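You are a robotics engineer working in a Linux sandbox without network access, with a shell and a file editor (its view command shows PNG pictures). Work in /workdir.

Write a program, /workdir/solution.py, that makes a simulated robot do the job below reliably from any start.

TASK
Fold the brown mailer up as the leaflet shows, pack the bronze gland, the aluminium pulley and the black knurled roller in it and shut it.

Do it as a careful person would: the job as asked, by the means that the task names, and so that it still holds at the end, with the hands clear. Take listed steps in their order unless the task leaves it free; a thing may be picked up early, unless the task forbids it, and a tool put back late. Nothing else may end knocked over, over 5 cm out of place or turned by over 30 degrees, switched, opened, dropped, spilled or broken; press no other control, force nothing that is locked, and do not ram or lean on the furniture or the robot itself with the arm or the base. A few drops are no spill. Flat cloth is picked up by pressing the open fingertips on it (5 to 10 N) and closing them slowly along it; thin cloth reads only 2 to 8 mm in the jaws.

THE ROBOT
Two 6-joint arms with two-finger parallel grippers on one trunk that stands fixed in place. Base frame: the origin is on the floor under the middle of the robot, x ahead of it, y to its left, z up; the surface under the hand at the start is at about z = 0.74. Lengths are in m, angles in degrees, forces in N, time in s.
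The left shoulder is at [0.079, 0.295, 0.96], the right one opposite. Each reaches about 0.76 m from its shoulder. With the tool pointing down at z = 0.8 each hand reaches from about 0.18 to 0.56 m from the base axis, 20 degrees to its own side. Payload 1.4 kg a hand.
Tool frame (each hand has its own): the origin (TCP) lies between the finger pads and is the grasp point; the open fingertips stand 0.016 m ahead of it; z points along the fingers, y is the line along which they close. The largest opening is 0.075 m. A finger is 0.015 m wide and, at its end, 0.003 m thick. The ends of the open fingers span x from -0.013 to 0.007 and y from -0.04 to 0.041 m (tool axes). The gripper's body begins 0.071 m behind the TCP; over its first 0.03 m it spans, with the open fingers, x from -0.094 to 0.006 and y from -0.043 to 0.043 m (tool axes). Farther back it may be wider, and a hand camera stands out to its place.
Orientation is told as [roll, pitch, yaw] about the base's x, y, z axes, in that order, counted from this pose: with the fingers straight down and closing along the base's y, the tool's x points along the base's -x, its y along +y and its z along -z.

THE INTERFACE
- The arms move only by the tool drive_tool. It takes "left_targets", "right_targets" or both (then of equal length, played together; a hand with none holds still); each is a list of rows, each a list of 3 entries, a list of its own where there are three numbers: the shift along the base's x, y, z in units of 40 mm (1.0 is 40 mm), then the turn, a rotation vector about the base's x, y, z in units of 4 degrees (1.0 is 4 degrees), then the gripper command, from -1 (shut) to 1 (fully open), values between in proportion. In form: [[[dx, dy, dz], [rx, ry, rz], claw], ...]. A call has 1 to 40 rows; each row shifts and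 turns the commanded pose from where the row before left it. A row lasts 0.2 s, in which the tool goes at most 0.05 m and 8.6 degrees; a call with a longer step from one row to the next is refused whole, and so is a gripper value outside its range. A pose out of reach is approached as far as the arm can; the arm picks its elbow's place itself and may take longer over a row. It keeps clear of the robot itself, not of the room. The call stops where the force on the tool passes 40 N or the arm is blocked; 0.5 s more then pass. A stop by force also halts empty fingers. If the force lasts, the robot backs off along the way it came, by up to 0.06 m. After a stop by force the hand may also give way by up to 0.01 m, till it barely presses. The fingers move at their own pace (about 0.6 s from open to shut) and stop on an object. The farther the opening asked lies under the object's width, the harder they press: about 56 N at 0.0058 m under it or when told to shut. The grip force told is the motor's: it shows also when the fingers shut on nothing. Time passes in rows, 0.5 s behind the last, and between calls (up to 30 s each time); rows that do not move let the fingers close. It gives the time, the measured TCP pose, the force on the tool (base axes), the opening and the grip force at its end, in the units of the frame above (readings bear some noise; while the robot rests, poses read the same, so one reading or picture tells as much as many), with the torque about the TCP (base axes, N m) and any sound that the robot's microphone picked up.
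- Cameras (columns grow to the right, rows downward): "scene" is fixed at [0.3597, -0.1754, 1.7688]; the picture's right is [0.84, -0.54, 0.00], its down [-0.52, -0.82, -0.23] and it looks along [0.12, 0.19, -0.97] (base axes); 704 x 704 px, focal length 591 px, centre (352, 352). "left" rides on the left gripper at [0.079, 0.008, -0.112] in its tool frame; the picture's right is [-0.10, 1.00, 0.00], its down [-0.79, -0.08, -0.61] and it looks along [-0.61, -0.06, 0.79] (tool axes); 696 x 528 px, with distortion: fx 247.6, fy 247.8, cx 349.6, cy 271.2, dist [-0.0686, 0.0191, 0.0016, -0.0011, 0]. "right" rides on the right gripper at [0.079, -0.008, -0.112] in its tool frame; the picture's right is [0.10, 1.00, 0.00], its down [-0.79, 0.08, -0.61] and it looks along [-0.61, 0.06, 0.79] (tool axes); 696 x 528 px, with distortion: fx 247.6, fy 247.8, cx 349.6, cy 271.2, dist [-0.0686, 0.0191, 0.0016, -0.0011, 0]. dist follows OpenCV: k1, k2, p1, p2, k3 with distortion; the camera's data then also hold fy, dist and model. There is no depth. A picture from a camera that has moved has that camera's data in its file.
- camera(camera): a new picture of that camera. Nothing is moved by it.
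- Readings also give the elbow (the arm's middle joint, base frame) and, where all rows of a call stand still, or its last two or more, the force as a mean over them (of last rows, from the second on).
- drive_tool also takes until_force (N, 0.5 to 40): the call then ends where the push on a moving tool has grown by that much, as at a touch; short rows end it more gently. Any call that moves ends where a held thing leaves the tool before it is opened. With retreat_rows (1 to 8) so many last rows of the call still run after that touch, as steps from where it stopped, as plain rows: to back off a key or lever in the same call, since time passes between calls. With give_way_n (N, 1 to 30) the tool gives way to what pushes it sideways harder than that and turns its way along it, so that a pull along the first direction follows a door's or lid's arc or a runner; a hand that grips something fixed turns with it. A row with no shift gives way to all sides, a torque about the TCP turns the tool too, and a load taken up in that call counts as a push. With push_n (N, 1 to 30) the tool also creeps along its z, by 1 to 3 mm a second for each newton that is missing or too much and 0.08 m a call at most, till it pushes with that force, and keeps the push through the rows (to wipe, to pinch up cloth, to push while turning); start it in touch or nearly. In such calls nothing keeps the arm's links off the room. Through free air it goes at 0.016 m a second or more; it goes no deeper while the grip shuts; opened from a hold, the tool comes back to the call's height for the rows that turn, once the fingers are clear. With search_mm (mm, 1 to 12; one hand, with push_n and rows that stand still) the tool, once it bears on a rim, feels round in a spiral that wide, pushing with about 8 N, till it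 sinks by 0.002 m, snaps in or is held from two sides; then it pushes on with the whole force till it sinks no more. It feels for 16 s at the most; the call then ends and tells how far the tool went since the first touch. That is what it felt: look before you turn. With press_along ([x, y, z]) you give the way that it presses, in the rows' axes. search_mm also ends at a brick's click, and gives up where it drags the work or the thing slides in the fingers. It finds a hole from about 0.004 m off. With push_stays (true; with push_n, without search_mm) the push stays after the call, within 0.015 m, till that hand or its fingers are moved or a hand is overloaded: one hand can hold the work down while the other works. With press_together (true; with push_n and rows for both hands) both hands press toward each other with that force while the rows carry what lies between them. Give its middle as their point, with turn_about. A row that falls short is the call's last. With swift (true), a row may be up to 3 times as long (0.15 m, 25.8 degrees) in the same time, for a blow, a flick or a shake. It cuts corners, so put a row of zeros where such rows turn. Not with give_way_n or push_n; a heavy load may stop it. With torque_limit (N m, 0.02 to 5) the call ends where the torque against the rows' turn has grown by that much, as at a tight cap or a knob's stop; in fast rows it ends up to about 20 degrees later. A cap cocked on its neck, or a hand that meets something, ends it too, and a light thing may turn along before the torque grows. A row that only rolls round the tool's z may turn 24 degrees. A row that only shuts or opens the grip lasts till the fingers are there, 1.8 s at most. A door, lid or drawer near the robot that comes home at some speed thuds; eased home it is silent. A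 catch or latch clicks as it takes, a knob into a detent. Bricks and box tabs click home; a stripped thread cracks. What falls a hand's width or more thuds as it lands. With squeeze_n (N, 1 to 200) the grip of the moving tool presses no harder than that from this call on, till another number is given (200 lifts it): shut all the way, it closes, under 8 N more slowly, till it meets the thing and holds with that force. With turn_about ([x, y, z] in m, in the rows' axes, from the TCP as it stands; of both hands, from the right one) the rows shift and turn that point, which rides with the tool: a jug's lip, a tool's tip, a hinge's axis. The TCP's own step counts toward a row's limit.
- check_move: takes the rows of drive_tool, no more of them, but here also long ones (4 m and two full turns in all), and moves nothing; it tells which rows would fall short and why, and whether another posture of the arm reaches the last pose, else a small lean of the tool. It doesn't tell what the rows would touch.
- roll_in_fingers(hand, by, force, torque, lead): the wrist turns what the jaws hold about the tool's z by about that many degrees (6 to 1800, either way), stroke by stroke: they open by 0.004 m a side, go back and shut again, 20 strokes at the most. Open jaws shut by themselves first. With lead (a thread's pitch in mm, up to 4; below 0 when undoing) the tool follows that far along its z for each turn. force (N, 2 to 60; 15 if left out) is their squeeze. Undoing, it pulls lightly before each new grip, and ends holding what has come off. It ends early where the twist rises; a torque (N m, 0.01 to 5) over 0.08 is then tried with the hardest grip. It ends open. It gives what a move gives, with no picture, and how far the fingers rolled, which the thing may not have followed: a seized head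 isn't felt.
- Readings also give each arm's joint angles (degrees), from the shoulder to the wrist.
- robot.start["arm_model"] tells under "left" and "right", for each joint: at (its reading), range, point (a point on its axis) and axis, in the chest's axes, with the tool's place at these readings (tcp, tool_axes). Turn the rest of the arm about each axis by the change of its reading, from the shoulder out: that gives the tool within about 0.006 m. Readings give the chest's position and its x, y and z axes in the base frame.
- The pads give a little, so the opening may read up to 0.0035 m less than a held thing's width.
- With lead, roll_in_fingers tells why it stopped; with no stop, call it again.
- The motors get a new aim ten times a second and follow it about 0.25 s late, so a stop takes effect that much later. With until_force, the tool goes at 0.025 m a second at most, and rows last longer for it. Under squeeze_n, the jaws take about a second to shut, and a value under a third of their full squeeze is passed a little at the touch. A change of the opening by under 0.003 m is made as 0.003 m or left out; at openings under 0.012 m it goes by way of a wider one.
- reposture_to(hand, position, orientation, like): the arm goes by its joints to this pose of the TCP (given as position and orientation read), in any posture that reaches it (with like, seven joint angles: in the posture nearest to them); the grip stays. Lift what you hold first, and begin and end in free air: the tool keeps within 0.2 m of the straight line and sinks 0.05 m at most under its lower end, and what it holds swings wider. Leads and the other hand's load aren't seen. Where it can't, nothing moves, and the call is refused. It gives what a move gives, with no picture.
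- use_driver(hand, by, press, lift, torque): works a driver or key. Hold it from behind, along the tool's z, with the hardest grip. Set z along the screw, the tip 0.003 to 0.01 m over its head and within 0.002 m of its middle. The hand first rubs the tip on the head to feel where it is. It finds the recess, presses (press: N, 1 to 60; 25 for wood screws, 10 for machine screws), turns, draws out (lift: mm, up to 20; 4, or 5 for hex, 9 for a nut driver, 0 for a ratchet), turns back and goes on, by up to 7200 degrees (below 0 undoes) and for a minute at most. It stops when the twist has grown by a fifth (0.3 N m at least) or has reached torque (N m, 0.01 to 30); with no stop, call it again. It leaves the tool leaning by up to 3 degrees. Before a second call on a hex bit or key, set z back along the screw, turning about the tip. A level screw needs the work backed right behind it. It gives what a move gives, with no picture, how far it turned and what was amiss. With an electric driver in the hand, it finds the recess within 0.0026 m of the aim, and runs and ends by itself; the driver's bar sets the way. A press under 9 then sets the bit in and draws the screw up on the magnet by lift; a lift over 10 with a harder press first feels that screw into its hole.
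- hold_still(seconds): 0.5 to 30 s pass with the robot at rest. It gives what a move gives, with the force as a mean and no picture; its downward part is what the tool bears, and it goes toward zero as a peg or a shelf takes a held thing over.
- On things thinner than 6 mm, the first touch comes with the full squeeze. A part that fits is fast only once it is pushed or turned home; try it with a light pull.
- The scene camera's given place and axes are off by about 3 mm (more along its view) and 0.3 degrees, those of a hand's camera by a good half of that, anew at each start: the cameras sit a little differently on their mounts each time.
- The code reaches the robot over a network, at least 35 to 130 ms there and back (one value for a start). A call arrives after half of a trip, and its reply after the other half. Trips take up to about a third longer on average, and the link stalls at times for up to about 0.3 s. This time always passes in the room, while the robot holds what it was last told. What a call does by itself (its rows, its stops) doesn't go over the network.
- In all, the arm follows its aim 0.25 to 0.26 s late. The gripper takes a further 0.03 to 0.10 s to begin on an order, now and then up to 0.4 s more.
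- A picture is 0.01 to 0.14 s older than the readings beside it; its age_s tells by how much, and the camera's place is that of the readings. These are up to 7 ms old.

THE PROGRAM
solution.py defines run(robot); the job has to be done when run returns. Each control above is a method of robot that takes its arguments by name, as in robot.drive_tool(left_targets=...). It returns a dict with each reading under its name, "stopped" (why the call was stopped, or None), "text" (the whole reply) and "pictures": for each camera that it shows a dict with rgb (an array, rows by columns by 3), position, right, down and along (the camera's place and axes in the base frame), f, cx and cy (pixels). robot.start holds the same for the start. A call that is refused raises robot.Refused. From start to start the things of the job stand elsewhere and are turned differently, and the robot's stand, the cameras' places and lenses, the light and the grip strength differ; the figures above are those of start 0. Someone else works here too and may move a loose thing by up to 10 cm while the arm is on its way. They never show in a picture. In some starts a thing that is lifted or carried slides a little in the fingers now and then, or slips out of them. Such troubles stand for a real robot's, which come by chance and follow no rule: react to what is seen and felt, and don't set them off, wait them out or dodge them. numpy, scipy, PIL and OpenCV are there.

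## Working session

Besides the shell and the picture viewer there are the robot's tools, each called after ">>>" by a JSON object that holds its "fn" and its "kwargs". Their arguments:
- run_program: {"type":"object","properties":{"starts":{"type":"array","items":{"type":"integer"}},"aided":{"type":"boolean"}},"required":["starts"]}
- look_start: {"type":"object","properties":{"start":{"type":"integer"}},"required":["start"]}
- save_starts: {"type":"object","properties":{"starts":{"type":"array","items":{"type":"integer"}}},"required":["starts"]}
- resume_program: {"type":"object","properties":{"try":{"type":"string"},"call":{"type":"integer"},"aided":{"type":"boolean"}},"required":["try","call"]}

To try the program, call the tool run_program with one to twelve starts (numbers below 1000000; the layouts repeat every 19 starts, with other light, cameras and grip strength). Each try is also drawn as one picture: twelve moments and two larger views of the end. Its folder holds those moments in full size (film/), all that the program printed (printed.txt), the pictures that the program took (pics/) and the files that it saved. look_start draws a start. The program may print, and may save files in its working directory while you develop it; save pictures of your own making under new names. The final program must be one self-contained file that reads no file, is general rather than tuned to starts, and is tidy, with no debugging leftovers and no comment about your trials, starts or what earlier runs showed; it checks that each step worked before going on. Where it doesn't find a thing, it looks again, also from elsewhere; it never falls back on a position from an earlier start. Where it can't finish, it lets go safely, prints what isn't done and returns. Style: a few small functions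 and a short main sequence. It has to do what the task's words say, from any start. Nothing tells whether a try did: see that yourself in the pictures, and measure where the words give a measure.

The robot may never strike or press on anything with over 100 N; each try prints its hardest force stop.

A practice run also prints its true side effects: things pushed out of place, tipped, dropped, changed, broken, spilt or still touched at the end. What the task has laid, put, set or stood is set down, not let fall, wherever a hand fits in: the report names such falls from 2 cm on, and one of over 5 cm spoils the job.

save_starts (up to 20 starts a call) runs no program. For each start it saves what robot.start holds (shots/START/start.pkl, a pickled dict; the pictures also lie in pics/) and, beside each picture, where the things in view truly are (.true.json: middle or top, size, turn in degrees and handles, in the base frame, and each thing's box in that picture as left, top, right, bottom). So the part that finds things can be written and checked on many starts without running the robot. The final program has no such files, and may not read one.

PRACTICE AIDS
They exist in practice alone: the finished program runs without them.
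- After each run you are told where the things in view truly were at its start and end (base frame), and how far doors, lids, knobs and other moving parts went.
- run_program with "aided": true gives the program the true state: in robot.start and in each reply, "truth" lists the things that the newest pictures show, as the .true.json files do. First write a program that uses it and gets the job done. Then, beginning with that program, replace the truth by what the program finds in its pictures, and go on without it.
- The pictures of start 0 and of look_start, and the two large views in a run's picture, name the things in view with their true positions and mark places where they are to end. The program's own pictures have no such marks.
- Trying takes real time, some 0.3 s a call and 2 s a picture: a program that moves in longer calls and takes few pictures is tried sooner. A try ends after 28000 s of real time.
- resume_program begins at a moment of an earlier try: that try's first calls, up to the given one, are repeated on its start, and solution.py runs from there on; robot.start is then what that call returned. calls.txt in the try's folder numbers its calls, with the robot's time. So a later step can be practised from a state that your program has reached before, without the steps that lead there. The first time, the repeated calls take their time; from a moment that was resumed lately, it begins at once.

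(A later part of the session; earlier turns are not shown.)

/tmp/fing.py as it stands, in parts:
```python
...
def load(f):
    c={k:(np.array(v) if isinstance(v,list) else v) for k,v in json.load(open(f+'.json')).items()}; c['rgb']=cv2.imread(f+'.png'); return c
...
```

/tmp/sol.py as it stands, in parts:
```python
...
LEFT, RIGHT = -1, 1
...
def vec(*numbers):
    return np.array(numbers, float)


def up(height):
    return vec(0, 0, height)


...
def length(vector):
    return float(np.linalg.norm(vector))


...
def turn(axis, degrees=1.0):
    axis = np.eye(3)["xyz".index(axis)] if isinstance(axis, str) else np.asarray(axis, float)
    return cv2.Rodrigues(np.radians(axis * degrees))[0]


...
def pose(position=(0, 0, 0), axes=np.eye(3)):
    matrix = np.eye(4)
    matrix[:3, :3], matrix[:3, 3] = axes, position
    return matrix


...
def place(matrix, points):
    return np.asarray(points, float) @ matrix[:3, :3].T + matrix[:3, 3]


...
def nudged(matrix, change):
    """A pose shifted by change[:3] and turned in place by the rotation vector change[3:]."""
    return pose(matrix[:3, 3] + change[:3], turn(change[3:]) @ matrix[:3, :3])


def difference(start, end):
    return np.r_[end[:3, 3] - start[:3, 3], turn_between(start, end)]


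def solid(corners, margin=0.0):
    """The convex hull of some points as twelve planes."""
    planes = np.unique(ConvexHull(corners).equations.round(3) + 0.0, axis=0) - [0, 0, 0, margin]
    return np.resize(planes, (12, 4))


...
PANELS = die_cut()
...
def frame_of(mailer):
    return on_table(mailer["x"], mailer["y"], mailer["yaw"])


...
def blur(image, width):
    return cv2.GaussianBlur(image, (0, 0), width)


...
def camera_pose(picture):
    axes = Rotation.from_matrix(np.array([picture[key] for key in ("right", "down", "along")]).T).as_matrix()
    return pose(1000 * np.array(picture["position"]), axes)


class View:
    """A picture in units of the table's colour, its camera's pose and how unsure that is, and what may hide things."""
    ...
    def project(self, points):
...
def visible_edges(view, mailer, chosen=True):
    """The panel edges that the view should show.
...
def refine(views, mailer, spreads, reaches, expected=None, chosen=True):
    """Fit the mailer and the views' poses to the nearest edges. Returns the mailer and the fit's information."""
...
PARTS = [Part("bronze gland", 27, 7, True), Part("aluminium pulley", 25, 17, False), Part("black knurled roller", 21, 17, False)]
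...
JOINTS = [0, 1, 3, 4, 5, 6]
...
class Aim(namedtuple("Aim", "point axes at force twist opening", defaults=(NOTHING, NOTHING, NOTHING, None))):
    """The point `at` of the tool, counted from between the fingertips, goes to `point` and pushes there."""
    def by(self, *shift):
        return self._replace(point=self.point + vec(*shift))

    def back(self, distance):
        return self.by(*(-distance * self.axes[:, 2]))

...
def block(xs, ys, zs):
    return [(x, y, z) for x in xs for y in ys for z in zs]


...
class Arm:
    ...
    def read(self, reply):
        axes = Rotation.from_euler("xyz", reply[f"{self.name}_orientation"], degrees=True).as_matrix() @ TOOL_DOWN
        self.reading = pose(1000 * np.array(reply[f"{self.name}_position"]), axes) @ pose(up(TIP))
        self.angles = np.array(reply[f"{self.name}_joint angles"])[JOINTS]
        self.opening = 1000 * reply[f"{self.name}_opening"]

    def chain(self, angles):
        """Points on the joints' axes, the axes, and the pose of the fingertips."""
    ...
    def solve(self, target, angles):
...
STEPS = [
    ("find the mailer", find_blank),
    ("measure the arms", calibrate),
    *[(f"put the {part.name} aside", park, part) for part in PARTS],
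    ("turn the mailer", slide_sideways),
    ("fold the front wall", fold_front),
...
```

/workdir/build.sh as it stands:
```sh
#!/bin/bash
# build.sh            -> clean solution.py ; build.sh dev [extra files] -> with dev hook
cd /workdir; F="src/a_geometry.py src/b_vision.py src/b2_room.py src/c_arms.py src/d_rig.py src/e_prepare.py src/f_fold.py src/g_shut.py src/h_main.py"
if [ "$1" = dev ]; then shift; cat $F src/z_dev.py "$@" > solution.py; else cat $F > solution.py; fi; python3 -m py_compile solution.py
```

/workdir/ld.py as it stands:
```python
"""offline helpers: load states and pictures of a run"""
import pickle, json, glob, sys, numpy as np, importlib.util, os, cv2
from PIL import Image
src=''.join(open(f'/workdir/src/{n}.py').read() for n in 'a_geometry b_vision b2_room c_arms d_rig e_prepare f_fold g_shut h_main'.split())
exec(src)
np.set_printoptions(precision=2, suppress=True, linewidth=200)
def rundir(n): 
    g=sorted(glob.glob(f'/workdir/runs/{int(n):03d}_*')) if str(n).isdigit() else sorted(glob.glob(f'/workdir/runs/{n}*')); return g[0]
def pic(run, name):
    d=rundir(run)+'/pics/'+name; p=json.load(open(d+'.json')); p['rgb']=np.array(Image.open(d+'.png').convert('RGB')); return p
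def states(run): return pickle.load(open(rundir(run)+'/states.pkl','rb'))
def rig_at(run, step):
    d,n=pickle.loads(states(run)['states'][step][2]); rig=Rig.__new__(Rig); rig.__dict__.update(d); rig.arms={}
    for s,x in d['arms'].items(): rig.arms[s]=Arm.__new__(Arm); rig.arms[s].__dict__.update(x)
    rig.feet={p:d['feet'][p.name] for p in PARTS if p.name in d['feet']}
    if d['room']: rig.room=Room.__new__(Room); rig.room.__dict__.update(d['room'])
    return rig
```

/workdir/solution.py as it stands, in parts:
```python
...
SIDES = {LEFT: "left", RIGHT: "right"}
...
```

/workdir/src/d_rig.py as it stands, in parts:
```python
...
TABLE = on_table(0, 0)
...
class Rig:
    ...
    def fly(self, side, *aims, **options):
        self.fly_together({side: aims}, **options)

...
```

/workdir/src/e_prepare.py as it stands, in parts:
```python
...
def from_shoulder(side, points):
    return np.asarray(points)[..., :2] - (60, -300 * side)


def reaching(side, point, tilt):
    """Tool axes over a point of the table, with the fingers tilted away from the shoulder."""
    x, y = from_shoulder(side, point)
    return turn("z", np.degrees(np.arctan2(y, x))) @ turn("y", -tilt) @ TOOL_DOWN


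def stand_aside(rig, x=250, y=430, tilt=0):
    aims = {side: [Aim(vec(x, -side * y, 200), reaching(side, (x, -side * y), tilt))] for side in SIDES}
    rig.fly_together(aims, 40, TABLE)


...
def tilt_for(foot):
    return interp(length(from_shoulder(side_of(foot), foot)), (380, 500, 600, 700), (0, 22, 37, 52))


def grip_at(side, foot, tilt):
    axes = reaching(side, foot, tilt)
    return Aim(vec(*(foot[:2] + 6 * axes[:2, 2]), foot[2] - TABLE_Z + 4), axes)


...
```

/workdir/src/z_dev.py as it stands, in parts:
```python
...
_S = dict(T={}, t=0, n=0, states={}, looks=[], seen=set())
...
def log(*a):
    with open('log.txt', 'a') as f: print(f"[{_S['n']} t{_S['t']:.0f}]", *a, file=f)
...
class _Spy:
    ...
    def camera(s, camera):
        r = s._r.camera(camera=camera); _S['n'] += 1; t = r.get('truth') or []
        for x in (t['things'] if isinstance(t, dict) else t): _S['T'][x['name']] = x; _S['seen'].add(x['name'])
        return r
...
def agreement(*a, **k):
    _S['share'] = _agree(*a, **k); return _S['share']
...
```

View /workdir/v/a.png

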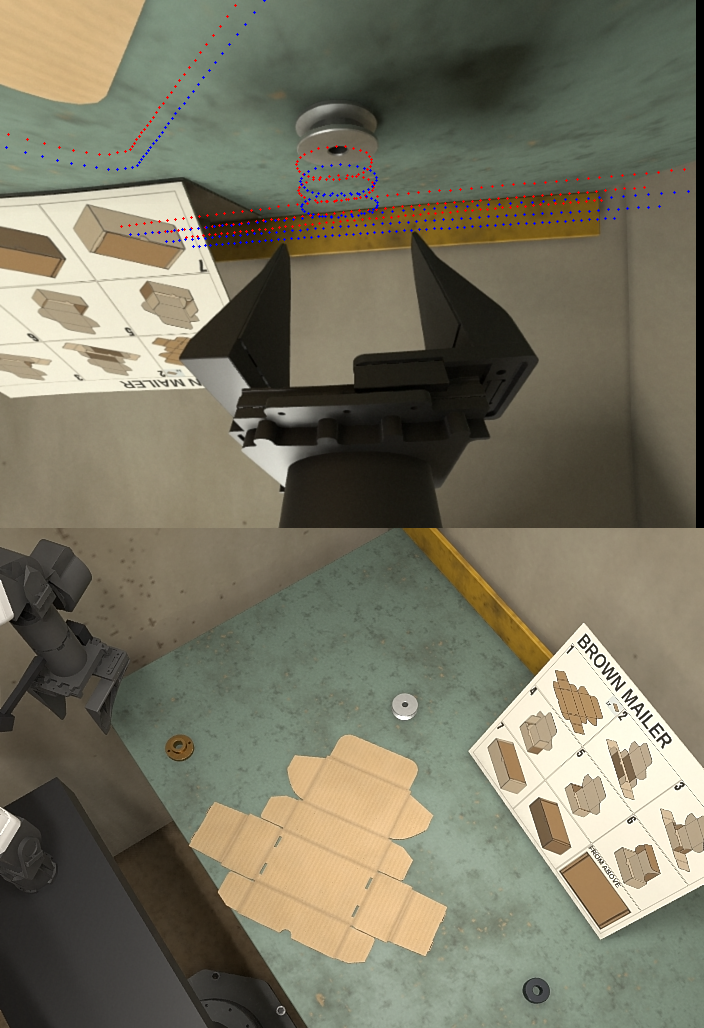

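```bash
cd /workdir; cat > /tmp/t2.py <<'E'
exec(open('/workdir/ld.py').read())
rig=rig_at(78,3); arm=rig.arms[LEFT]
for nm in ('048_left','055_left','062_left','035_left'):
  p=pic(78,nm); print(nm,p['position'],p['along'],p['age_s'])
p=pic(78,'048_left')
foot=rig.feet[PARTS[1]]; side=LEFT; tilt=tilt_for(foot)
above=grip_at(side,foot,tilt).back(25).by(0,0,35)
ang=arm.solve(TABLE@pose(above.point,above.axes),arm.angles)
v=View(p,rig.tables['left'],arm.camera(camera_pose(p),ang,arm.errors),(1,.3),[solid(block((0,1),(0,1),(0,1)))])
F=frame_of(rig.mailer); g=v.pose.copy()
Z=lambda x,y:(230+x/4-.5,50+y/4-.5)
def res(c):
    v.pose=nudged(g,c); ring=np.array([turn('z',a)[:,0] for a in range(360)])
    top=v.project(foot+25*ring+up(17)); bot=v.project(foot+25*ring+up(1.5))
    r=[top[:,0].min()-Z(268,0)[0],top[:,0].max()-Z(591,0)[0],top[:,1].max()-Z(0,465)[1],top[:,1].min()-Z(0,313)[1],bot[:,1].min()-Z(0,212)[1]]
    def line(a,b,pts):
        q=v.project(place(F,np.linspace((*a,3),(*b,3),200))); return [np.linalg.norm(q-x,axis=1).min() for x in pts]
    r+=line((82.5,284),(82.5,200),[(20,87),(70,99)])+line((90,284),(-60,284),[(142,5),(115,75)])
    return np.r_[r,c/100]
s=least_squares(res,np.zeros(6)); print(s.x,s.fun); print(difference(camera_pose(p),g))
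for name in ('flap','right wing'): print(name, place(F,np.c_[PANELS[name].outline,np.zeros(len(PANELS[name].outline))]))
E
python3 /tmp/t2.py; cat runs/078_start19/pics/048_left.true.json 2>/dev/null | head -c 600; ls runs/078_start19 runs/078_start19/film
```

```text
048_left [0.611, 0.2858, 0.8075] [0.9904, -0.1287, -0.0503] 0.037
055_left [0.6107, 0.2848, 0.8121] [0.9901, -0.1312, -0.0512] 0.023
062_left [0.6074, 0.2841, 0.8109] [0.9908, -0.1304, -0.0362] 0.019
035_left [0.3832, 0.315, 0.9263] [0.657, -0.0748, -0.7501] 0.048
[ 6.95  3.68 12.27 -1.91 -3.48 -0.68] [ 0.14 -0.32 -0.95  2.13 -1.29  2.14  2.83  0.43  0.89  0.07  0.04  0.12 -0.02 -0.03 -0.01]
[-2.57 -3.34  5.06  1.24 -2.49  1.39]
flap [[673.4  117.7  740.  ]
 [707.66 137.36 740.  ]
 [716.7  147.73 740.  ]
 [716.3  162.49 740.  ]
 [651.6  275.25 740.  ]
 [639.06 283.04 740.  ]
 [625.55 280.47 740.  ]
 [591.29 260.81 740.  ]]
right wing [[586.74  62.78 740.  ]
 [594.44  53.37 740.  ]
 [604.25  46.32 740.  ]
 [618.03  40.39 740.  ]
 [634.78  37.32 740.  ]
 [654.14  35.74 740.  ]
 [681.02  51.17 740.  ]
 [670.   110.56 740.  ]]
runs/078_start19:
calls.txt
film
film.png
log.txt
pics
printed.txt
solution.py
states.pkl

runs/078_start19/film:
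00_0s.png
01_9s.png
02_19s.png
03_30s.png
04_37s.png
05_49s.png
06_60s.png
07_70s.png
08_81s.png
09_91s.png
10_102s.png
11_113s.png
```

```bash
cd /workdir; cat > /tmp/t3.py <<'E'
exec(open('/tmp/t2.py').read().split('s=least')[0].replace("print(nm","(nm"))
sp=pic(78,'050_scene'); sv=View(sp,rig.tables['scene'],rig.scene,(1,.05),v.hiding)
def back(v,px,z=740):
    return least_squares(lambda q:v.project(vec(*q,z)[None])[0]-px,[700,200]).x
def edge(im,u,a,b):
    c=blur(np.float32(im),.8)[a:b,u]; y=(c[:,0]-c[:,2])/(c[:,1]+1); return a+.5+np.argmax(abs(np.diff(y)))
E=[back(sv,vec(u,edge(sp['rgb'],u,int((u-405)*1.03)-8,int((u-405)*1.03)+14))) for u in (430,460,490,520,535)]; print(np.array(E))
X=np.polyfit(np.array(E)[:,1],np.array(E)[:,0],1); ys=np.linspace(-200,600,1500); L=np.c_[np.polyval(X,ys),ys,740+0*ys]
P=[(u,edge(p['rgb'],u,int(220-(u-270)*.075)-12,int(220-(u-270)*.075)+10)) for u in (280,350,450,520,590)]; print(P)
def res2(c):
    r=res(c); q=v.project(L); return np.r_[r,[np.interp(u,q[:,0],q[:,1])-w for u,w in P]]
s=least_squares(res2,np.zeros(6)); print(s.x,s.fun); print(difference(camera_pose(p),nudged(g,s.x)))
for given,angles,seen,w in arm.sightings: print(angles,difference(given,seen),difference(arm.camera(given,angles,arm.errors),seen))
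for given,angles,seen,w in rig.arms[RIGHT].sightings: print(angles,difference(given,seen),difference(rig.arms[RIGHT].camera(given,angles,rig.arms[RIGHT].errors),seen))
print(arm.axes,arm.pivots,arm.zero)
E
python3 /tmp/t3.py
```

```text
[[1028.23  523.58]
 [1030.16  421.13]
 [1030.5   320.52]
 [1030.82  223.63]
 [1033.2   179.21]]
[(280, np.float64(216.5)), (350, np.float64(209.5)), (450, np.float64(201.5)), (520, np.float64(196.5)), (590, np.float64(191.5))]
[ 7.9   3.95 16.14 -1.18 -2.42 -1.09] [ 0.25 -0.52 -1.    0.27 -2.63  1.3   3.73  0.2   1.09  0.08  0.04  0.16 -0.01 -0.02 -0.01 -1.04 -0.27  0.06  0.41  1.83]
[ 5.33  0.61 21.19  0.01 -4.9   0.35]
[21.6 30.4 79.9 69.8 89.8 21.4] [-6.9   0.04 -4.67  1.31 -3.26 -0.37] [ 0.29  0.34  0.22 -0.18 -0.08  0.16]
[ 21.6  33.8  88.3  33.2  87.7 -15. ] [-7.24 -4.41  1.71  1.39 -2.89  0.6 ] [-1.58 -2.33  0.35  0.24  0.18  0.09]
[ 17.4  13.2 122.8  33.8  54.7 -68.2] [-3.52  0.98  4.92  1.8  -2.99 -0.25] [ 0.45  0.44  0.96  0.2  -0.01 -0.15]
[ 26.6  37.6  85.7  67.5  77.1 -63. ] [-5.19 -1.72  2.42  1.04 -3.86 -0.93] [-0.26  0.45 -0.69 -0.13 -0.55  0.06]
[  7.4  29.5 103.5  34.9  27.3 -74.2] [-1.78 -1.57  4.06  2.33 -2.3  -0.18] [ 1.41 -2.34  0.54  0.23  0.27 -0.1 ]
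[ 32.9  14.5 127.1   4.1 109.3  25.9] [-4.93 -0.09 -0.32  0.46 -3.1   0.78] [ 0.22  1.01 -0.29  0.16  0.03 -0.08]
[ -3.3  35.8 109.   36.   32.7  -4.4] [-6.21  0.19 -4.59  2.33 -2.18 -0.74] [ 1.01  0.07 -0.07 -0.34 -0.06 -0.1 ]
[ 3.2 55.  73.6 28.8 36.2 30.9] [-8.51 -5.9  -2.99  2.42 -2.32  0.88] [-1.81 -1.38  0.64  0.25  0.05  0.54]
[21.6 31.  79.5 68.9 89.7 21.7] [ 8.81 -5.65  8.36 -0.83  5.42 -1.31] [-0.38 -0.66 -1.2   0.2  -0.4  -0.09]
[ 24.   29.1  95.9  23.   91.7 -14.4] [ 3.01 -8.81  0.06 -1.35  6.15 -0.55] [-0.86  0.34  0.16 -0.2   0.23  0.01]
[ 20.2   7.6 129.   24.8  58.3 -67.4] [-0.36 -8.51 -5.91 -1.33  6.22 -0.67] [-0.35  0.02  0.52 -0.12 -0.06  0.02]
[ 29.8  31.1  95.1  55.9  80.1 -62.1] [  7.31 -11.72   2.11  -2.23   5.24  -1.3 ] [ 0.78 -0.77  0.37  0.03 -0.45 -0.09]
[  8.3  23.4 112.2  24.2  30.3 -74.7] [-2.63 -2.36 -7.66 -0.05  6.67 -0.18] [-0.14  1.17 -0.02  0.    0.12  0.16]
[ 36.8   9.6 132.5  -3.2 114.3  27.9] [  5.99 -13.88  -6.37  -2.22   5.02   0.05] [ 2.08 -0.1  -2.69 -0.09 -0.17  0.3 ]
[ -3.   31.  116.8  25.7  36.3  -6.2] [ 5.17  2.08  9.47  1.74  6.28 -0.45] [ 1.49  0.24 -1.18  0.25 -0.1   0.18]
[ 4.1 48.2 85.  16.2 40.  30.1] [ 8.14 -3.2   7.01  1.03  6.9  -0.4 ] [ 0.43 -1.15  0.44  0.18  0.49 -0.16]
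[[ 0.    0.   -1.  ]
 [ 0.23  0.97  0.  ]
 [ 0.23  0.97  0.  ]
 [ 0.23  0.97  0.  ]
 [ 0.97 -0.23 -0.  ]
 [ 0.   -0.    1.  ]] [[ 0.06  0.3  -0.04]
 [ 0.08  0.3   0.  ]
 [ 0.12  0.29  0.26]
 [ 0.37  0.23  0.26]
 [ 0.4   0.22  0.18]
 [ 0.37  0.23  0.15]] [13.14  9.07 95.84 75.29 90.24 13.05]
```

```bash
cd /workdir; cat > /tmp/x.py <<'E'
UNTIL, TRIES = 2, 1
def survey(rig):
    rng = np.random.default_rng(1); out = {}
    for side, arm in rig.arms.items():
        stand_aside(rig)
        lo, hi = np.array(rig.robot.start['arm_model'][arm.name]['range'])[JOINTS].T
        v0 = rig.view(side); mount = np.linalg.inv(arm.reading) @ v0.reported; cands = []
        while len(cands) < 30:
            p = vec(rng.uniform(270, 740), -side*rng.uniform(20, 420), rng.uniform(70, 190))
            rho = length(from_shoulder(side, p))
            if p[0] > 640 and abs(p[1]) < 220 or (len(cands) % 3 == 0 and rho < 590): continue
            axes = reaching(side, p, rng.uniform(-10, 70)) @ turn('x', rng.uniform(-30, 30)) @ turn('z', rng.uniform(-100, 100))
            T = TABLE @ pose(p, axes); q = arm.solve(T, vec(15, 35, 85, 40, 90, 0))
            if length(difference(arm.chain(q)[2], T)) > 1 or (q < lo+8).any() or (q > hi-8).any() or q[2] < 25: continue
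            v0.pose = T @ mount; v0.hiding = np.array([solid(block((0, 1), (0, 1), (0, 1)))])
            if v0.pose[2, 3] < 830 or v0.pose[0, 3] < 230 or len(visible_edges(v0, rig.mailer).pixel) < 170: continue
            cands.append((q, Aim(p, axes)))
        q = arm.angles; data = []
        while cands:
            i = np.argmin([length(c[0]-q) for c in cands]); q, aim = cands.pop(i); q0 = arm.angles
            rig.fly(side, aim, pace=45, frame=TABLE)
            view = rig.view(side)
            view.slack = np.repeat((20, 4), 3)
            _, info = refine([view], rig.mailer, {}, (40, 30, 20, 14, 9, 6, 4, 3, 2.5))
            ag = agreement([view], rig.mailer); log('SV', side, arm.angles, difference(view.given, view.pose), np.round(ag, 2))
            data.append(dict(given=view.reported, angles=arm.angles, before=q0, seen=view.pose, info=info[-6:, -6:], ag=ag, force=_S['r'][arm.name+'_ft_force']))
        out[side] = data
    _pk.dump(out, open('survey.pkl', 'wb'))
STEPS[2] = ('survey', survey)
E
./build.sh dev /tmp/x.py; python3 - <<'E'
import pickle
s=pickle.load(open('/workdir/shots/0/start.pkl','rb')); print(s['arm_model']['left']['range'])
E
```

```text
[[-148.0, 173.0], [-88.0, 118.0], [0.0, 0.0], [2.0, 175.0], [-88.0, 88.0], [2.0, 178.0], [-118.0, 118.0]]
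```

>>> {"fn": "run_program", "kwargs": {"starts": [19,10,4], "aided": true}}

```text
start 19: the program ran to its end; ended at 146 s after 153 calls; force stops 0; side effects: none; picture: runs/079_start19/film.png
truly, at the start (base frame, m): brown mailer middle [0.438, 0.074, 0.741], turned -60.0 degrees; bronze gland middle [0.469, 0.304, 0.748], turned 146.0 degrees; brown mailer inside top [0.442, 0.076, 0.743], turned -60.0 degrees; aluminium pulley middle [0.77, 0.261, 0.748], turned 176.0 degrees; black knurled roller middle [0.632, -0.307, 0.748], turned 83.0 degrees; brown mailer left inner wall middle [0.336, 0.25, 0.741], turned to 0.0 degrees (shut 90.0, open 0.0); brown mailer right front ear middle [0.423, -0.072, 0.741], turned to -0.0 degrees (shut 90.0, open 0.0); brown mailer left wall top middle [0.354, 0.22, 0.741], turned to 0.0 degrees (shut 90.0, open 0.0); brown mailer left outer wall middle [0.372, 0.188, 0.741], turned to -0.0 degrees (shut 90.0, open 0.0); brown mailer left front ear middle [0.305, 0.134, 0.741], turned to -0.0 degrees (shut 90.0, open 0.0); brown mailer front wall middle [0.363, 0.031, 0.741], turned to 0.0 degrees (shut 90.0, open 0.0); brown mailer left back ear middle [0.453, 0.22, 0.741], turned to 0.0 degrees (shut 90.0, open 0.0); brown mailer right outer wall middle [0.504, -0.04, 0.741], turned to -0.0 degrees (shut 90.0, open 0.0); brown mailer right wall top middle [0.522, -0.071, 0.741], turned to 0.0 degrees (shut 90.0, open 0.0); brown mailer right inner wall middle [0.54, -0.102, 0.741], turned to 0.0 degrees (shut 90.0, open 0.0); brown mailer left lid wing middle [0.532, 0.257, 0.741], turned to 0.0 degrees (shut 90.0, open 0.0)
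truly, at the end (base frame, m): brown mailer middle [0.438, 0.074, 0.741], turned -60.0 degrees; bronze gland middle [0.469, 0.304, 0.748], turned 146.0 degrees; brown mailer inside top [0.442, 0.076, 0.743], turned -60.0 degrees; aluminium pulley middle [0.77, 0.261, 0.748], turned 176.0 degrees; black knurled roller middle [0.632, -0.307, 0.748], turned 83.0 degrees; brown mailer right front ear middle [0.423, -0.072, 0.741], turned to -0.0 degrees (shut 90.0, open 0.0); brown mailer right inner wall middle [0.54, -0.102, 0.741], turned to 0.0 degrees (shut 90.0, open 0.0); brown mailer right wall top middle [0.522, -0.071, 0.741], turned to 0.0 degrees (shut 90.0, open 0.0); brown mailer right outer wall middle [0.504, -0.04, 0.741], turned to -0.0 degrees (shut 90.0, open 0.0); brown mailer front wall middle [0.363, 0.031, 0.741], turned to 0.0 degrees (shut 90.0, open 0.0); brown mailer right back ear middle [0.572, 0.014, 0.741], turned to 0.0 degrees (shut 90.0, open 0.0); brown mailer left inner wall middle [0.336, 0.25, 0.741], turned to 0.0 degrees (shut 90.0, open 0.0); brown mailer back wall middle [0.514, 0.118, 0.741], turned to -0.0 degrees (shut 90.0, open 0.0); brown mailer left wall top middle [0.354, 0.22, 0.741], turned to 0.0 degrees (shut 90.0, open 0.0); brown mailer right lid wing middle [0.643, 0.064, 0.741], turned to 0.0 degrees (shut 90.0, open 0.0); brown mailer left outer wall middle [0.372, 0.188, 0.741], turned to -0.0 degrees (shut 90.0, open 0.0)
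truly, parts that move: brown mailer left inner wall turns from 90 (shut) to 0 (open) degrees: 0 at the start, 0 to 0 on the way, 0 at the end; brown mailer right front ear turns from 90 (shut) to 0 (open) degrees: -0 at the start, -0 to -0 on the way, -0 at the end; brown mailer left wall top turns from 90 (shut) to 0 (open) degrees: 0 at the start, 0 to 0 on the way, 0 at the end; brown mailer left outer wall turns from 90 (shut) to 0 (open) degrees: -0 at the start, -0 to -0 on the way, -0 at the end; brown mailer left front ear turns from 90 (shut) to 0 (open) degrees: -0 at the start, -0 to -0 on the way, -0 at the end; brown mailer front wall turns from 90 (shut) to 0 (open) degrees: 0 at the start, 0 to 0 on the way, 0 at the end; brown mailer left back ear turns from 90 (shut) to 0 (open) degrees: 0 at the start, 0 to 0 on the way, 0 at the end; brown mailer right outer wall turns from 90 (shut) to 0 (open) degrees: -0 at the start, -0 to -0 on the way, -0 at the end
ALL DONE
k None t 146

start 10: the program ran to its end; ended at 165 s after 153 calls; force stops 0; side effects: none; picture: runs/079_start10/film.png
truly, at the start (base frame, m): brown mailer middle [0.371, 0.037, 0.741], turned -101.0 degrees; bronze gland middle [0.336, 0.265, 0.748], turned -47.0 degrees; brown mailer inside top [0.375, 0.036, 0.743], turned -101.0 degrees; aluminium pulley middle [0.535, 0.243, 0.748], turned -148.0 degrees; black knurled roller middle [0.556, -0.235, 0.748], turned 101.0 degrees; brown mailer right outer wall middle [0.346, -0.092, 0.741], turned to -0.0 degrees (shut 90.0, open 0.0); brown mailer left front ear middle [0.31, 0.17, 0.741], turned to -0.0 degrees (shut 90.0, open 0.0); brown mailer right wall top middle [0.339, -0.128, 0.741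], turned to 0.0 degrees (shut 90.0, open 0.0); brown mailer left outer wall middle [0.397, 0.166, 0.741], turned to -0.0 degrees (shut 90.0, open 0.0); brown mailer left wall top middle [0.404, 0.201, 0.741], turned to 0.0 degrees (shut 90.0, open 0.0); brown mailer right front ear middle [0.265, -0.064, 0.741], turned to -0.0 degrees (shut 90.0, open 0.0); brown mailer right inner wall middle [0.333, -0.163, 0.741], turned to 0.0 degrees (shut 90.0, open 0.0); brown mailer left inner wall middle [0.41, 0.236, 0.741], turned to 0.0 degrees (shut 90.0, open 0.0); brown mailer right back ear middle [0.433, -0.096, 0.741], turned to 0.0 degrees (shut 90.0, open 0.0); brown mailer left back ear middle [0.478, 0.137, 0.741], turned to 0.0 degrees (shut 90.0, open 0.0); brown mailer front wall middle [0.286, 0.053, 0.741], turned to 0.0 degrees (shut 90.0, open 0.0)
truly, at the end (base frame, m): brown mailer middle [0.371, 0.037, 0.741], turned -101.0 degrees; bronze gland middle [0.336, 0.265, 0.748], turned -47.0 degrees; brown mailer inside top [0.375, 0.036, 0.743], turned -101.0 degrees; aluminium pulley middle [0.535, 0.243, 0.748], turned -148.0 degrees; black knurled roller middle [0.556, -0.235, 0.748], turned 101.0 degrees; leaflet middle [0.826, -0.129, 0.873], turned -87.0 degrees; rust wax tin middle [0.9, -0.53, 0.775], turned 0.0 degrees; brown mailer right lid wing middle [0.519, -0.106, 0.741], turned to 0.0 degrees (shut 90.0, open 0.0); brown mailer left inner wall middle [0.41, 0.236, 0.741], turned to 0.0 degrees (shut 90.0, open 0.0); brown mailer left front ear middle [0.31, 0.17, 0.741], turned to -0.0 degrees (shut 90.0, open 0.0); brown mailer left wall top middle [0.404, 0.201, 0.741], turned to 0.0 degrees (shut 90.0, open 0.0); brown mailer tuck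 flap middle [0.621, -0.012, 0.741], turned to -0.0 degrees (shut 90.0, open 0.0); brown mailer left outer wall middle [0.397, 0.166, 0.741], turned to -0.0 degrees (shut 90.0, open 0.0); brown mailer right back ear middle [0.433, -0.096, 0.741], turned to 0.0 degrees (shut 90.0, open 0.0); brown mailer lid middle [0.541, 0.004, 0.741], turned to -0.0 degrees (shut 90.0, open 0.0); brown mailer left back ear middle [0.478, 0.137, 0.741], turned to 0.0 degrees (shut 90.0, open 0.0)
truly, parts that move: brown mailer right outer wall turns from 90 (shut) to 0 (open) degrees: -0 at the start, -0 to -0 on the way, -0 at the end; brown mailer left front ear turns from 90 (shut) to 0 (open) degrees: -0 at the start, -0 to -0 on the way, -0 at the end; brown mailer right wall top turns from 90 (shut) to 0 (open) degrees: 0 at the start, 0 to 0 on the way, 0 at the end; brown mailer left outer wall turns from 90 (shut) to 0 (open) degrees: -0 at the start, -0 to -0 on the way, -0 at the end; brown mailer left wall top turns from 90 (shut) to 0 (open) degrees: 0 at the start, 0 to 0 on the way, 0 at the end; brown mailer right front ear turns from 90 (shut) to 0 (open) degrees: -0 at the start, -0 to -0 on the way, -0 at the end; brown mailer right inner wall turns from 90 (shut) to 0 (open) degrees: 0 at the start, 0 to 0 on the way, 0 at the end; brown mailer left inner wall turns from 90 (shut) to 0 (open) degrees: 0 at the start, 0 to 0 on the way, 0 at the end
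ALL DONE
k None t 165

start 4: the program ran to its end; ended at 140 s after 153 calls; force stops 0; side effects: none; picture: runs/079_start4/film.png
truly, at the start (base frame, m): brown mailer middle [0.5, -0.004, 0.741], turned 35.0 degrees; bronze gland middle [0.38, 0.416, 0.748], turned 142.0 degrees; brown mailer inside top [0.497, 0.0, 0.743], turned 35.0 degrees; aluminium pulley middle [0.486, 0.318, 0.748], turned -1.0 degrees; black knurled roller middle [0.382, -0.178, 0.748], turned -124.0 degrees; brown mailer tuck flap middle [0.355, 0.205, 0.741], turned to -0.0 degrees (shut 90.0, open 0.0); brown mailer lid middle [0.401, 0.138, 0.741], turned to -0.0 degrees (shut 90.0, open 0.0); brown mailer left back ear middle [0.353, -0.001, 0.741], turned to 0.0 degrees (shut 90.0, open 0.0); brown mailer left inner wall middle [0.332, -0.12, 0.741], turned to 0.0 degrees (shut 90.0, open 0.0); brown mailer left wall top middle [0.362, -0.099, 0.741], turned to 0.0 degrees (shut 90.0, open 0.0); brown mailer left lid wing middle [0.31, 0.075, 0.741], turned to 0.0 degrees (shut 90.0, open 0.0); brown mailer left outer wall middle [0.391, -0.079, 0.741], turned to -0.0 degrees (shut 90.0, open 0.0); brown mailer right lid wing middle [0.493, 0.201, 0.741], turned to 0.0 degrees (shut 90.0, open 0.0); brown mailer back wall middle [0.45, 0.068, 0.741], turned to -0.0 degrees (shut 90.0, open 0.0); brown mailer left front ear middle [0.451, -0.142, 0.741], turned to -0.0 degrees (shut 90.0, open 0.0); brown mailer right back ear middle [0.549, 0.134, 0.741], turned to 0.0 degrees (shut 90.0, open 0.0)
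truly, at the end (base frame, m): brown mailer middle [0.5, -0.004, 0.741], turned 35.0 degrees; bronze gland middle [0.38, 0.416, 0.748], turned 142.0 degrees; brown mailer inside top [0.497, 0.0, 0.743], turned 35.0 degrees; aluminium pulley middle [0.486, 0.318, 0.748], turned -1.0 degrees; black knurled roller middle [0.382, -0.178, 0.748], turned -124.0 degrees; brown mailer left front ear middle [0.451, -0.142, 0.741], turned to -0.0 degrees (shut 90.0, open 0.0); brown mailer left wall top middle [0.362, -0.099, 0.741], turned to 0.0 degrees (shut 90.0, open 0.0); brown mailer left inner wall middle [0.332, -0.12, 0.741], turned to 0.0 degrees (shut 90.0, open 0.0); brown mailer left outer wall middle [0.391, -0.079, 0.741], turned to -0.0 degrees (shut 90.0, open 0.0); brown mailer front wall middle [0.549, -0.075, 0.741], turned to 0.0 degrees (shut 90.0, open 0.0); brown mailer back wall middle [0.45, 0.068, 0.741], turned to -0.0 degrees (shut 90.0, open 0.0); brown mailer left lid wing middle [0.31, 0.075, 0.741], turned to 0.0 degrees (shut 90.0, open 0.0); brown mailer right front ear middle [0.646, -0.007, 0.741], turned to -0.0 degrees (shut 90.0, open 0.0); brown mailer tuck flap middle [0.355, 0.205, 0.741], turned to -0.0 degrees (shut 90.0, open 0.0); brown mailer right outer wall middle [0.608, 0.071, 0.741], turned to -0.0 degrees (shut 90.0, open 0.0); brown mailer lid middle [0.401, 0.138, 0.741], turned to -0.0 degrees (shut 90.0, open 0.0)
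truly, parts that move: brown mailer tuck flap turns from 90 (shut) to 0 (open) degrees: -0 at the start, -0 to -0 on the way, -0 at the end; brown mailer lid turns from 90 (shut) to 0 (open) degrees: -0 at the start, -0 to -0 on the way, -0 at the end; brown mailer left back ear turns from 90 (shut) to 0 (open) degrees: 0 at the start, 0 to 0 on the way, 0 at the end; brown mailer left inner wall turns from 90 (shut) to 0 (open) degrees: 0 at the start, 0 to 0 on the way, 0 at the end; brown mailer left wall top turns from 90 (shut) to 0 (open) degrees: 0 at the start, 0 to 0 on the way, 0 at the end; brown mailer left lid wing turns from 90 (shut) to 0 (open) degrees: 0 at the start, 0 to 0 on the way, 0 at the end; brown mailer left outer wall turns from 90 (shut) to 0 (open) degrees: -0 at the start, -0 to -0 on the way, -0 at the end; brown mailer right lid wing turns from 90 (shut) to 0 (open) degrees: 0 at the start, 0 to 0 on the way, 0 at the end
ALL DONE
k None t 140
```

```bash
cd /workdir; ls -l --time-style=full-iso runs/079_*/log.txt runs/079_*/solution.py runs/079_*/pics/000_left.png; cat > /tmp/t4.py <<'E'
exec(open('/workdir/ld.py').read())
for run in ('079_start19','079_start10','079_start4'):
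  rig=rig_at(run,2); S=pickle.load(open(rundir(run)+'/survey.pkl','rb'))
  for side in SIDES:
    arm=rig.arms[side]; print(run,side,arm.errors)
    for d in S[side]:
        if run=='079_start19': print(d['angles'].round(), difference(d['given'],d['seen']).round(1), difference(arm.camera(d['given'],d['angles'],arm.errors),d['seen']).round(1), np.round(d['ag'],2))
E
python3 /tmp/t4.py
```

```text
-rw-r--r-- 1 agent agent  13752 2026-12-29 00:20:47.878826809 +0000 runs/079_start10/log.txt
-rw-r--r-- 1 agent agent 535524 1970-01-01 00:00:00.000000000 +0000 runs/079_start10/pics/000_left.png
-rw-r--r-- 1 agent agent  82700 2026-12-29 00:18:16.730718439 +0000 runs/079_start10/solution.py
-rw-r--r-- 1 agent agent  14055 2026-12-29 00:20:40.358596420 +0000 runs/079_start19/log.txt
-rw-r--r-- 1 agent agent 443336 1970-01-01 00:00:00.000000000 +0000 runs/079_start19/pics/000_left.png
-rw-r--r-- 1 agent agent  82700 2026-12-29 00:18:15.837208640 +0000 runs/079_start19/solution.py
-rw-r--r-- 1 agent agent  13823 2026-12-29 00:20:33.769932557 +0000 runs/079_start4/log.txt
-rw-r--r-- 1 agent agent 474201 1970-01-01 00:00:00.000000000 +0000 runs/079_start4/pics/000_left.png
-rw-r--r-- 1 agent agent  82700 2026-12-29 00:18:16.551973341 +0000 runs/079_start4/solution.py
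079_start19 -1 [ 0.79 -0.54  0.85 -2.72  2.51  0.24 -9.01  2.02  2.41  0.31 -0.55  0.29  0.01  0.08  0.04]
[-29.   7. 112.  45.  77.  16.] [-6.2  7.  -2.6  2.  -1.1  0. ] [-0.8  4.3  1.5 -1.2 -0.2 -0.2] [134.29   0.97]
[  2. -10. 133.  36.  74.  65.] [-7.6  0.9 -4.6  1.9 -2.6  0.1] [-1.   1.   0.6 -0.2 -0.2 -0.3] [211.66   0.97]
[-14.  17. 127.   4.  66.  62.] [-5.9  0.3 -2.1  1.7 -1.7  0.7] [-0.3  1.5  0.8 -0.8 -0.  -0.1] [122.86   0.99]
[ 21.  22. 129. -34.  82.  86.] [-9.8 -5.9  1.2  0.8 -2.6  1.6] [-2.3 -3.1 -2.7  0.8 -0.2  0. ] [96.22  0.99]
[ 21.  15. 102.  62. 112.  79.] [-6.9  2.2 -3.1  1.  -3.4 -0.6] [-1.3  1.5  0.6 -0.4 -0.2 -0.2] [155.01   0.98]
[20. 46. 56. 79. 89. 26.] [-7.4 -0.6 -5.7  1.5 -3.3 -0.3] [-0.2  0.9 -1.1 -0.1 -0.1  0.2] [206.92   0.99]
[ 47.  40.  79.  67.  93. -12.] [-9.1 -0.8 -3.7  0.  -3.8 -0.6] [-0.6  0.6 -2.   0.1 -0.2  0.1] [175.78   0.97]
[ 41.  31. 100.  53. 116. -34.] [-10.   -1.4   0.1   0.3  -3.7  -0.5] [-0.5 -0.1 -1.6  0.1 -0.   0.2] [153.07   0.97]
[ 15.  24. 110.  61. 107. -42.] [-5.1 -1.2  1.4  1.7 -3.2 -1.2] [ 2.3 -0.8 -0.1 -0.1 -0.1  0. ] [27.77  0.96]
[  7.   5. 118.  55. 102. -73.] [-9.  -3.5  3.2  2.1 -3.3 -0.3] [-2.2 -3.1 -2.4 -0.1 -0.4  0. ] [82.65  0.97]
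[  7.  44.  66.  58.  96. -80.] [-8.6 -1.5  6.6  1.4 -2.7  0.1] [-2.3  1.3 -1.6 -0.6  0.1  0. ] [134.18   0.94]
[ 22.  53.  55.  39.  73. -89.] [-11.9  -5.7  10.9   2.1  -2.9   1.3] [-4.1 -2.9  0.7  1.3  0.1  0.5] [78.58  0.98]
[ 27.  61.  51.  32.  84. -64.] [-9.  -4.4  7.2  1.4 -2.5  0.8] [-0.8 -0.9 -1.1  0.9  0.6 -0.1] [94.45  0.98]
[ -0.  53.  62.  16.  84. -82.] [-9.  -0.6  6.6  0.7 -1.6  1.3] [-0.3  2.3 -3.4 -0.7  0.9 -0. ] [28.8   0.98]
[ -3.  51.  75.  16.  67. -88.] [-8.  -2.3  7.8  1.5 -1.8  0.9] [-1.5 -0.9 -2.5 -0.4  0.6 -0.1] [104.29   0.98]
[ -7.  46.  79.   9.  76. -64.] [-3.5 -5.9  4.4  1.3 -0.8  0.9] [ 3.1 -4.4 -4.2 -0.5  1.4 -0.3] [75.56  0.96]
[  8.  43.  81.  14. 102. -90.] [-11.4  -2.2   6.9   0.7  -2.2   0.8] [-0.2  1.  -2.7 -0.5  0.6 -0.3] [77.62  0.98]
[  -0.   55.   84.  -26.   62. -101.] [-13.3  -0.7   9.   -0.1  -1.9   1.7] [-2.   1.2 -2.7 -0.8  0.4  0.1] [25.16  0.98]
[ -9.  44.  99. -29.  73. -67.] [-9.4 -3.   6.5  0.6 -1.7  1.4] [-0.2 -1.4 -3.2 -0.5  0.6 -0.2] [62.42  0.95]
[-13.  26. 111.  11.  79. -44.] [-5.9 -0.1  4.1  1.8 -1.6  0.8] [-0.4 -1.1 -0.9 -0.7  0.3 -0.1] [142.7    0.98]
[ 20.  25.  99.  46.  59. -26.] [-5.1 -1.5 -0.6  1.7 -3.  -0.1] [ 0.2 -1.2 -0.2  0.2  0.  -0.1] [145.06   0.98]
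[ 19.  49.  55.  80.  59. -26.] [-5.4 -2.8 -2.1  1.9 -3.2 -0.7] [-0.1 -1.6 -0.9  0.2 -0.1 -0. ] [129.45   0.99]
[  9.  69.  16.  84.  82. -51.] [-1.  -3.9 12.6  1.3 -4.5  0. ] [ 2.4 -1.5  7.6 -0.7 -1.7 -0. ] [157.1    0.99]
[  7.  78.  17.  48. 101. -57.] [-1.6 -8.2 17.1  1.5 -3.1  0.8] [ 5.  -3.9  9.5  0.  -0.3 -0.2] [42.01  0.98]
[ 34.  64.  38.  44. 122. -56.] [-16.5  -5.8   0.9   0.8  -2.8   0.6] [-4.6 -1.4 -5.5  0.7  0.5 -0.3] [109.89   0.98]
[ 22.  18. 143. -32. 106. -32.] [-8.7 -0.6  4.6  0.4 -2.6  1. ] [ 0.2 -0.4 -0.4  0.1  0.3 -0.4] [153.42   0.99]
[ 40.   1. 150. -33. 114.  -9.] [-6.3 -2.1  5.  -0.1 -2.3  0.9] [ 1.9 -1.4  1.1  0.8  0.2 -0.7] [156.95   0.99]
[ 34. -14. 154. -13.  76. -19.] [-5.  -1.9  4.9  0.5 -2.4  1.2] [ 1.2 -1.7  2.   0.8  0.3 -0.3] [153.51   0.98]
[ 10.   8. 144. -28. 138. -49.] [-10.4  -2.5   4.    0.6  -2.5   0.9] [ 1.7 -0.9  0.5 -0.2  0.3 -0.6] [39.64  0.98]
[  5.  26. 145. -46. 105. -64.] [-9.4 -0.8  6.3  0.3 -2.2  1. ] [ 2.  -0.4 -1.4 -0.7  0.5 -0.4] [69.9   0.99]
079_start19 1 [-0.38 -0.55  1.9   4.4  -0.95  0.76 23.71  0.49  1.49 -0.67 -0.9  -0.48  0.12  0.13  0.14]
[  6.   3. 130.  29.  96.  -7.] [ 3.3 -1.8  2.7  1.2  5.8 -0.8] [ 1.6 -0.6 -1.3  0.5 -0.2  0. ] [88.57  0.95]
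[  7. -15. 138.  11.  92. -21.] [ 0.9 -2.1 -8.5  1.2  6.2 -0.1] [-0.8 -0.2 -1.8  0.6  0.1  0.1] [190.45   0.92]
[ 22. -27. 146.   8. 102. -20.] [  3.7  -7.7 -11.3  -0.4   6.1   0. ] [-0.9 -0.8 -2.4  0.5  0.2  0.1] [222.8    0.93]
[ -8. -14. 143.  -2.  83.  -3.] [-1.6  3.7 -7.8  3.   6.1 -0. ] [-2.1 -0.4 -0.2  0.9  0.4 -0.1] [126.32   0.92]
[ 23. -14. 158. -29.  78.   0.] [  2.   -8.8 -12.1  -1.1   6.1   0.1] [ 0.5 -0.5 -1.9  0.1  0.1 -0.2] [266.85   0.93]
[ 26.   1. 144. -25.  84. -42.] [  4.   -9.6 -13.3  -1.5   6.   -0.1] [-0.8 -0.3 -1.3  0.   0.  -0.2] [249.88   0.94]
[ 24. -28. 164. -19.  78. -61.] [  5.9  -8.5 -20.7  -1.3   6.4  -0. ] [-2.5 -1.4 -3.1  0.3  0.3 -0.1] [201.58   0.93]
[ 16.  -5. 169. -46. 110. -36.] [ 10.   -0.8 -14.7   0.3   5.8   0.9] [ 6.3  4.7 -7.4  0.7  0.   0.8] [85.66  0.86]
[ -7.  -4. 132.  15.  68. -47.] [ -1.2   2.7 -10.4   2.6   6.   -0.4] [-1.4 -0.6 -1.8  0.7 -0.  -0. ] [192.95   0.89]
[ -7.   6. 115.  28.  78. -78.] [ -0.6  -5.9 -11.4   2.5   5.8  -0.9] [-4.7 -7.   0.5  0.7 -0.2 -0.3] [102.62   0.9 ]
[ 18.  25. 102.  17.  85. -75.] [  6.6  -9.  -11.5  -0.5   6.4  -0.6] [-0.5 -1.5 -0.5  0.3  0.3 -0.1] [173.99   0.97]
[  9.  41. 102. -14.  86. -85.] [  6.1  -4.9 -12.    0.1   6.2  -0.4] [-3.2  0.   1.9 -0.   0.1 -0.1] [1.68 0.47]
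[ -3.  44.  88. -13.  75. -85.] [ 10.7  -7.2 -20.9   2.1   7.3  -0.7] [ 0.1 -5.3 -3.6  0.7  1.2 -0.6] [24.46  0.96]
[ -5.  46.  79.  -4.  73. -81.] [  9.1  -8.6 -21.9   2.6   6.9  -0.6] [-0.7 -7.2 -4.6  1.   0.8 -0.6] [38.31  0.98]
[ -1.  50.  77.  -3.  71. -81.] [  8.2  -8.  -22.1   2.1   7.3  -0.7] [-0.6 -5.8 -5.3  0.9  1.1 -0.6] [39.78  0.98]
[ -5.  53.  69.  10.  80. -59.] [ 2.8 -8.9 -9.   2.3  6.3 -0.1] [-2.4 -8.4  1.6  0.6  0.3  0.1] [81.17  0.92]
[ -5.  52.  68.  25.  63. -71.] [  0.8   0.9 -14.4   2.    7.1  -0.6] [-2.   1.  -3.4  0.4  0.9 -0.2] [111.21   0.94]
[ -8.  64.  53.  21.  59. -90.] [  4.4   1.5 -20.2   2.6   6.7  -0.3] [-2.4  1.5 -3.8  0.6  0.6  0. ] [42.54  0.95]
[ -6.  47.  58.  36.  59. -27.] [-3.2 -4.8 -4.3  2.3  6.7 -0.3] [-5.3 -6.4  0.   0.4  0.6 -0.1] [140.66   0.97]
[ -3.  24.  85.  63.  72. -64.] [-0.6 -3.6 -4.3  1.9  6.1 -1.3] [-3.1 -3.8 -1.9  0.6 -0.  -0.3] [203.17   0.92]
[ 12.  25.  92.  61.  95. -82.] [ 7.8 -3.5 -7.4 -0.   5.9 -1.1] [ 0.8  2.1 -3.2  0.4 -0.1  0.1] [47.75  0.98]
[ 43.  35.  93.  51. 103. -64.] [ 12.  -11.3  -0.   -3.6   4.4  -1.2] [-1.   1.3 -0.5 -0.3 -0.5  0. ] [141.48   0.99]
[ 61.  20. 106.  43.  93. -64.] [ 13.5 -15.2  -1.7  -5.8   3.2  -1. ] [-2.3  2.1  0.7 -1.1 -0.5  0.1] [108.64   0.98]
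[ 25.   5. 120.  32.  89. -38.] [ 2.8 -9.  -2.7 -1.5  5.8 -0.6] [-1.7  0.1 -0.7 -0.  -0.2  0.2] [180.8    0.95]
[  5.   8. 120.   8.  59.  -4.] [-2.  -1.5 -3.8  0.9  6.4  0. ] [-1.9  0.2 -0.3  0.2  0.   0.1] [216.5    0.97]
[ 12.  36. 101. -10.  52.  65.] [11.7 -5.6 -1.7  0.3  6.7 -0.3] [ 1.5 -1.6 -1.6  0.3  0.4 -0.3] [146.98   0.99]
[  8.  33. 111. -16.  62.  82.] [13.  -2.9 -4.2  0.9  6.7  0.1] [ 1.5  0.  -1.5  0.5  0.6  0.1] [125.89   0.98]
[15. 60. 62. 22. 57. 51.] [ 6.8 -6.1  0.4 -0.4  6.8 -0.6] [-3.7 -1.2 -2.9 -0.1  0.5 -0.3] [120.2    0.98]
[22. 73. 20. 60. 76. 15.] [-22.3   0.1 -20.6  -1.9   3.8  -3.3] [-31.2   6.8 -25.2  -1.1  -2.4  -2.6] [-32.71   0.28]
[  6.  29. 164. -82.  74.  55.] [ 39.6   3.5 -17.6   1.4   5.8   0.5] [ 36.3   4.8 -15.3   0.8  -0.2   0.1] [106.31   0.88]
079_start10 -1 [-0.62 -0.57  0.66 -0.72 -1.17 -3.92 -3.5  -4.82 -1.27  1.99  1.56  1.3   0.05 -0.03 -0.07]
079_start10 1 [-0.28 -0.93  1.81  1.89 -0.73  3.85 13.21 -6.23 -0.94 -2.86 -1.62 -0.16  0.06 -0.22  0.02]
079_start4 -1 [-0.22 -0.2   0.91  3.04  0.07  1.43 16.67  6.04 -0.92 -0.85  0.36  0.14 -0.15 -0.06 -0.03]
079_start4 1 [-0.85 -0.76  1.07  0.82 -1.6  -2.87  5.99  8.87 -0.86 -0.62  0.55  1.8   0.23 -0.01 -0.02]
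```

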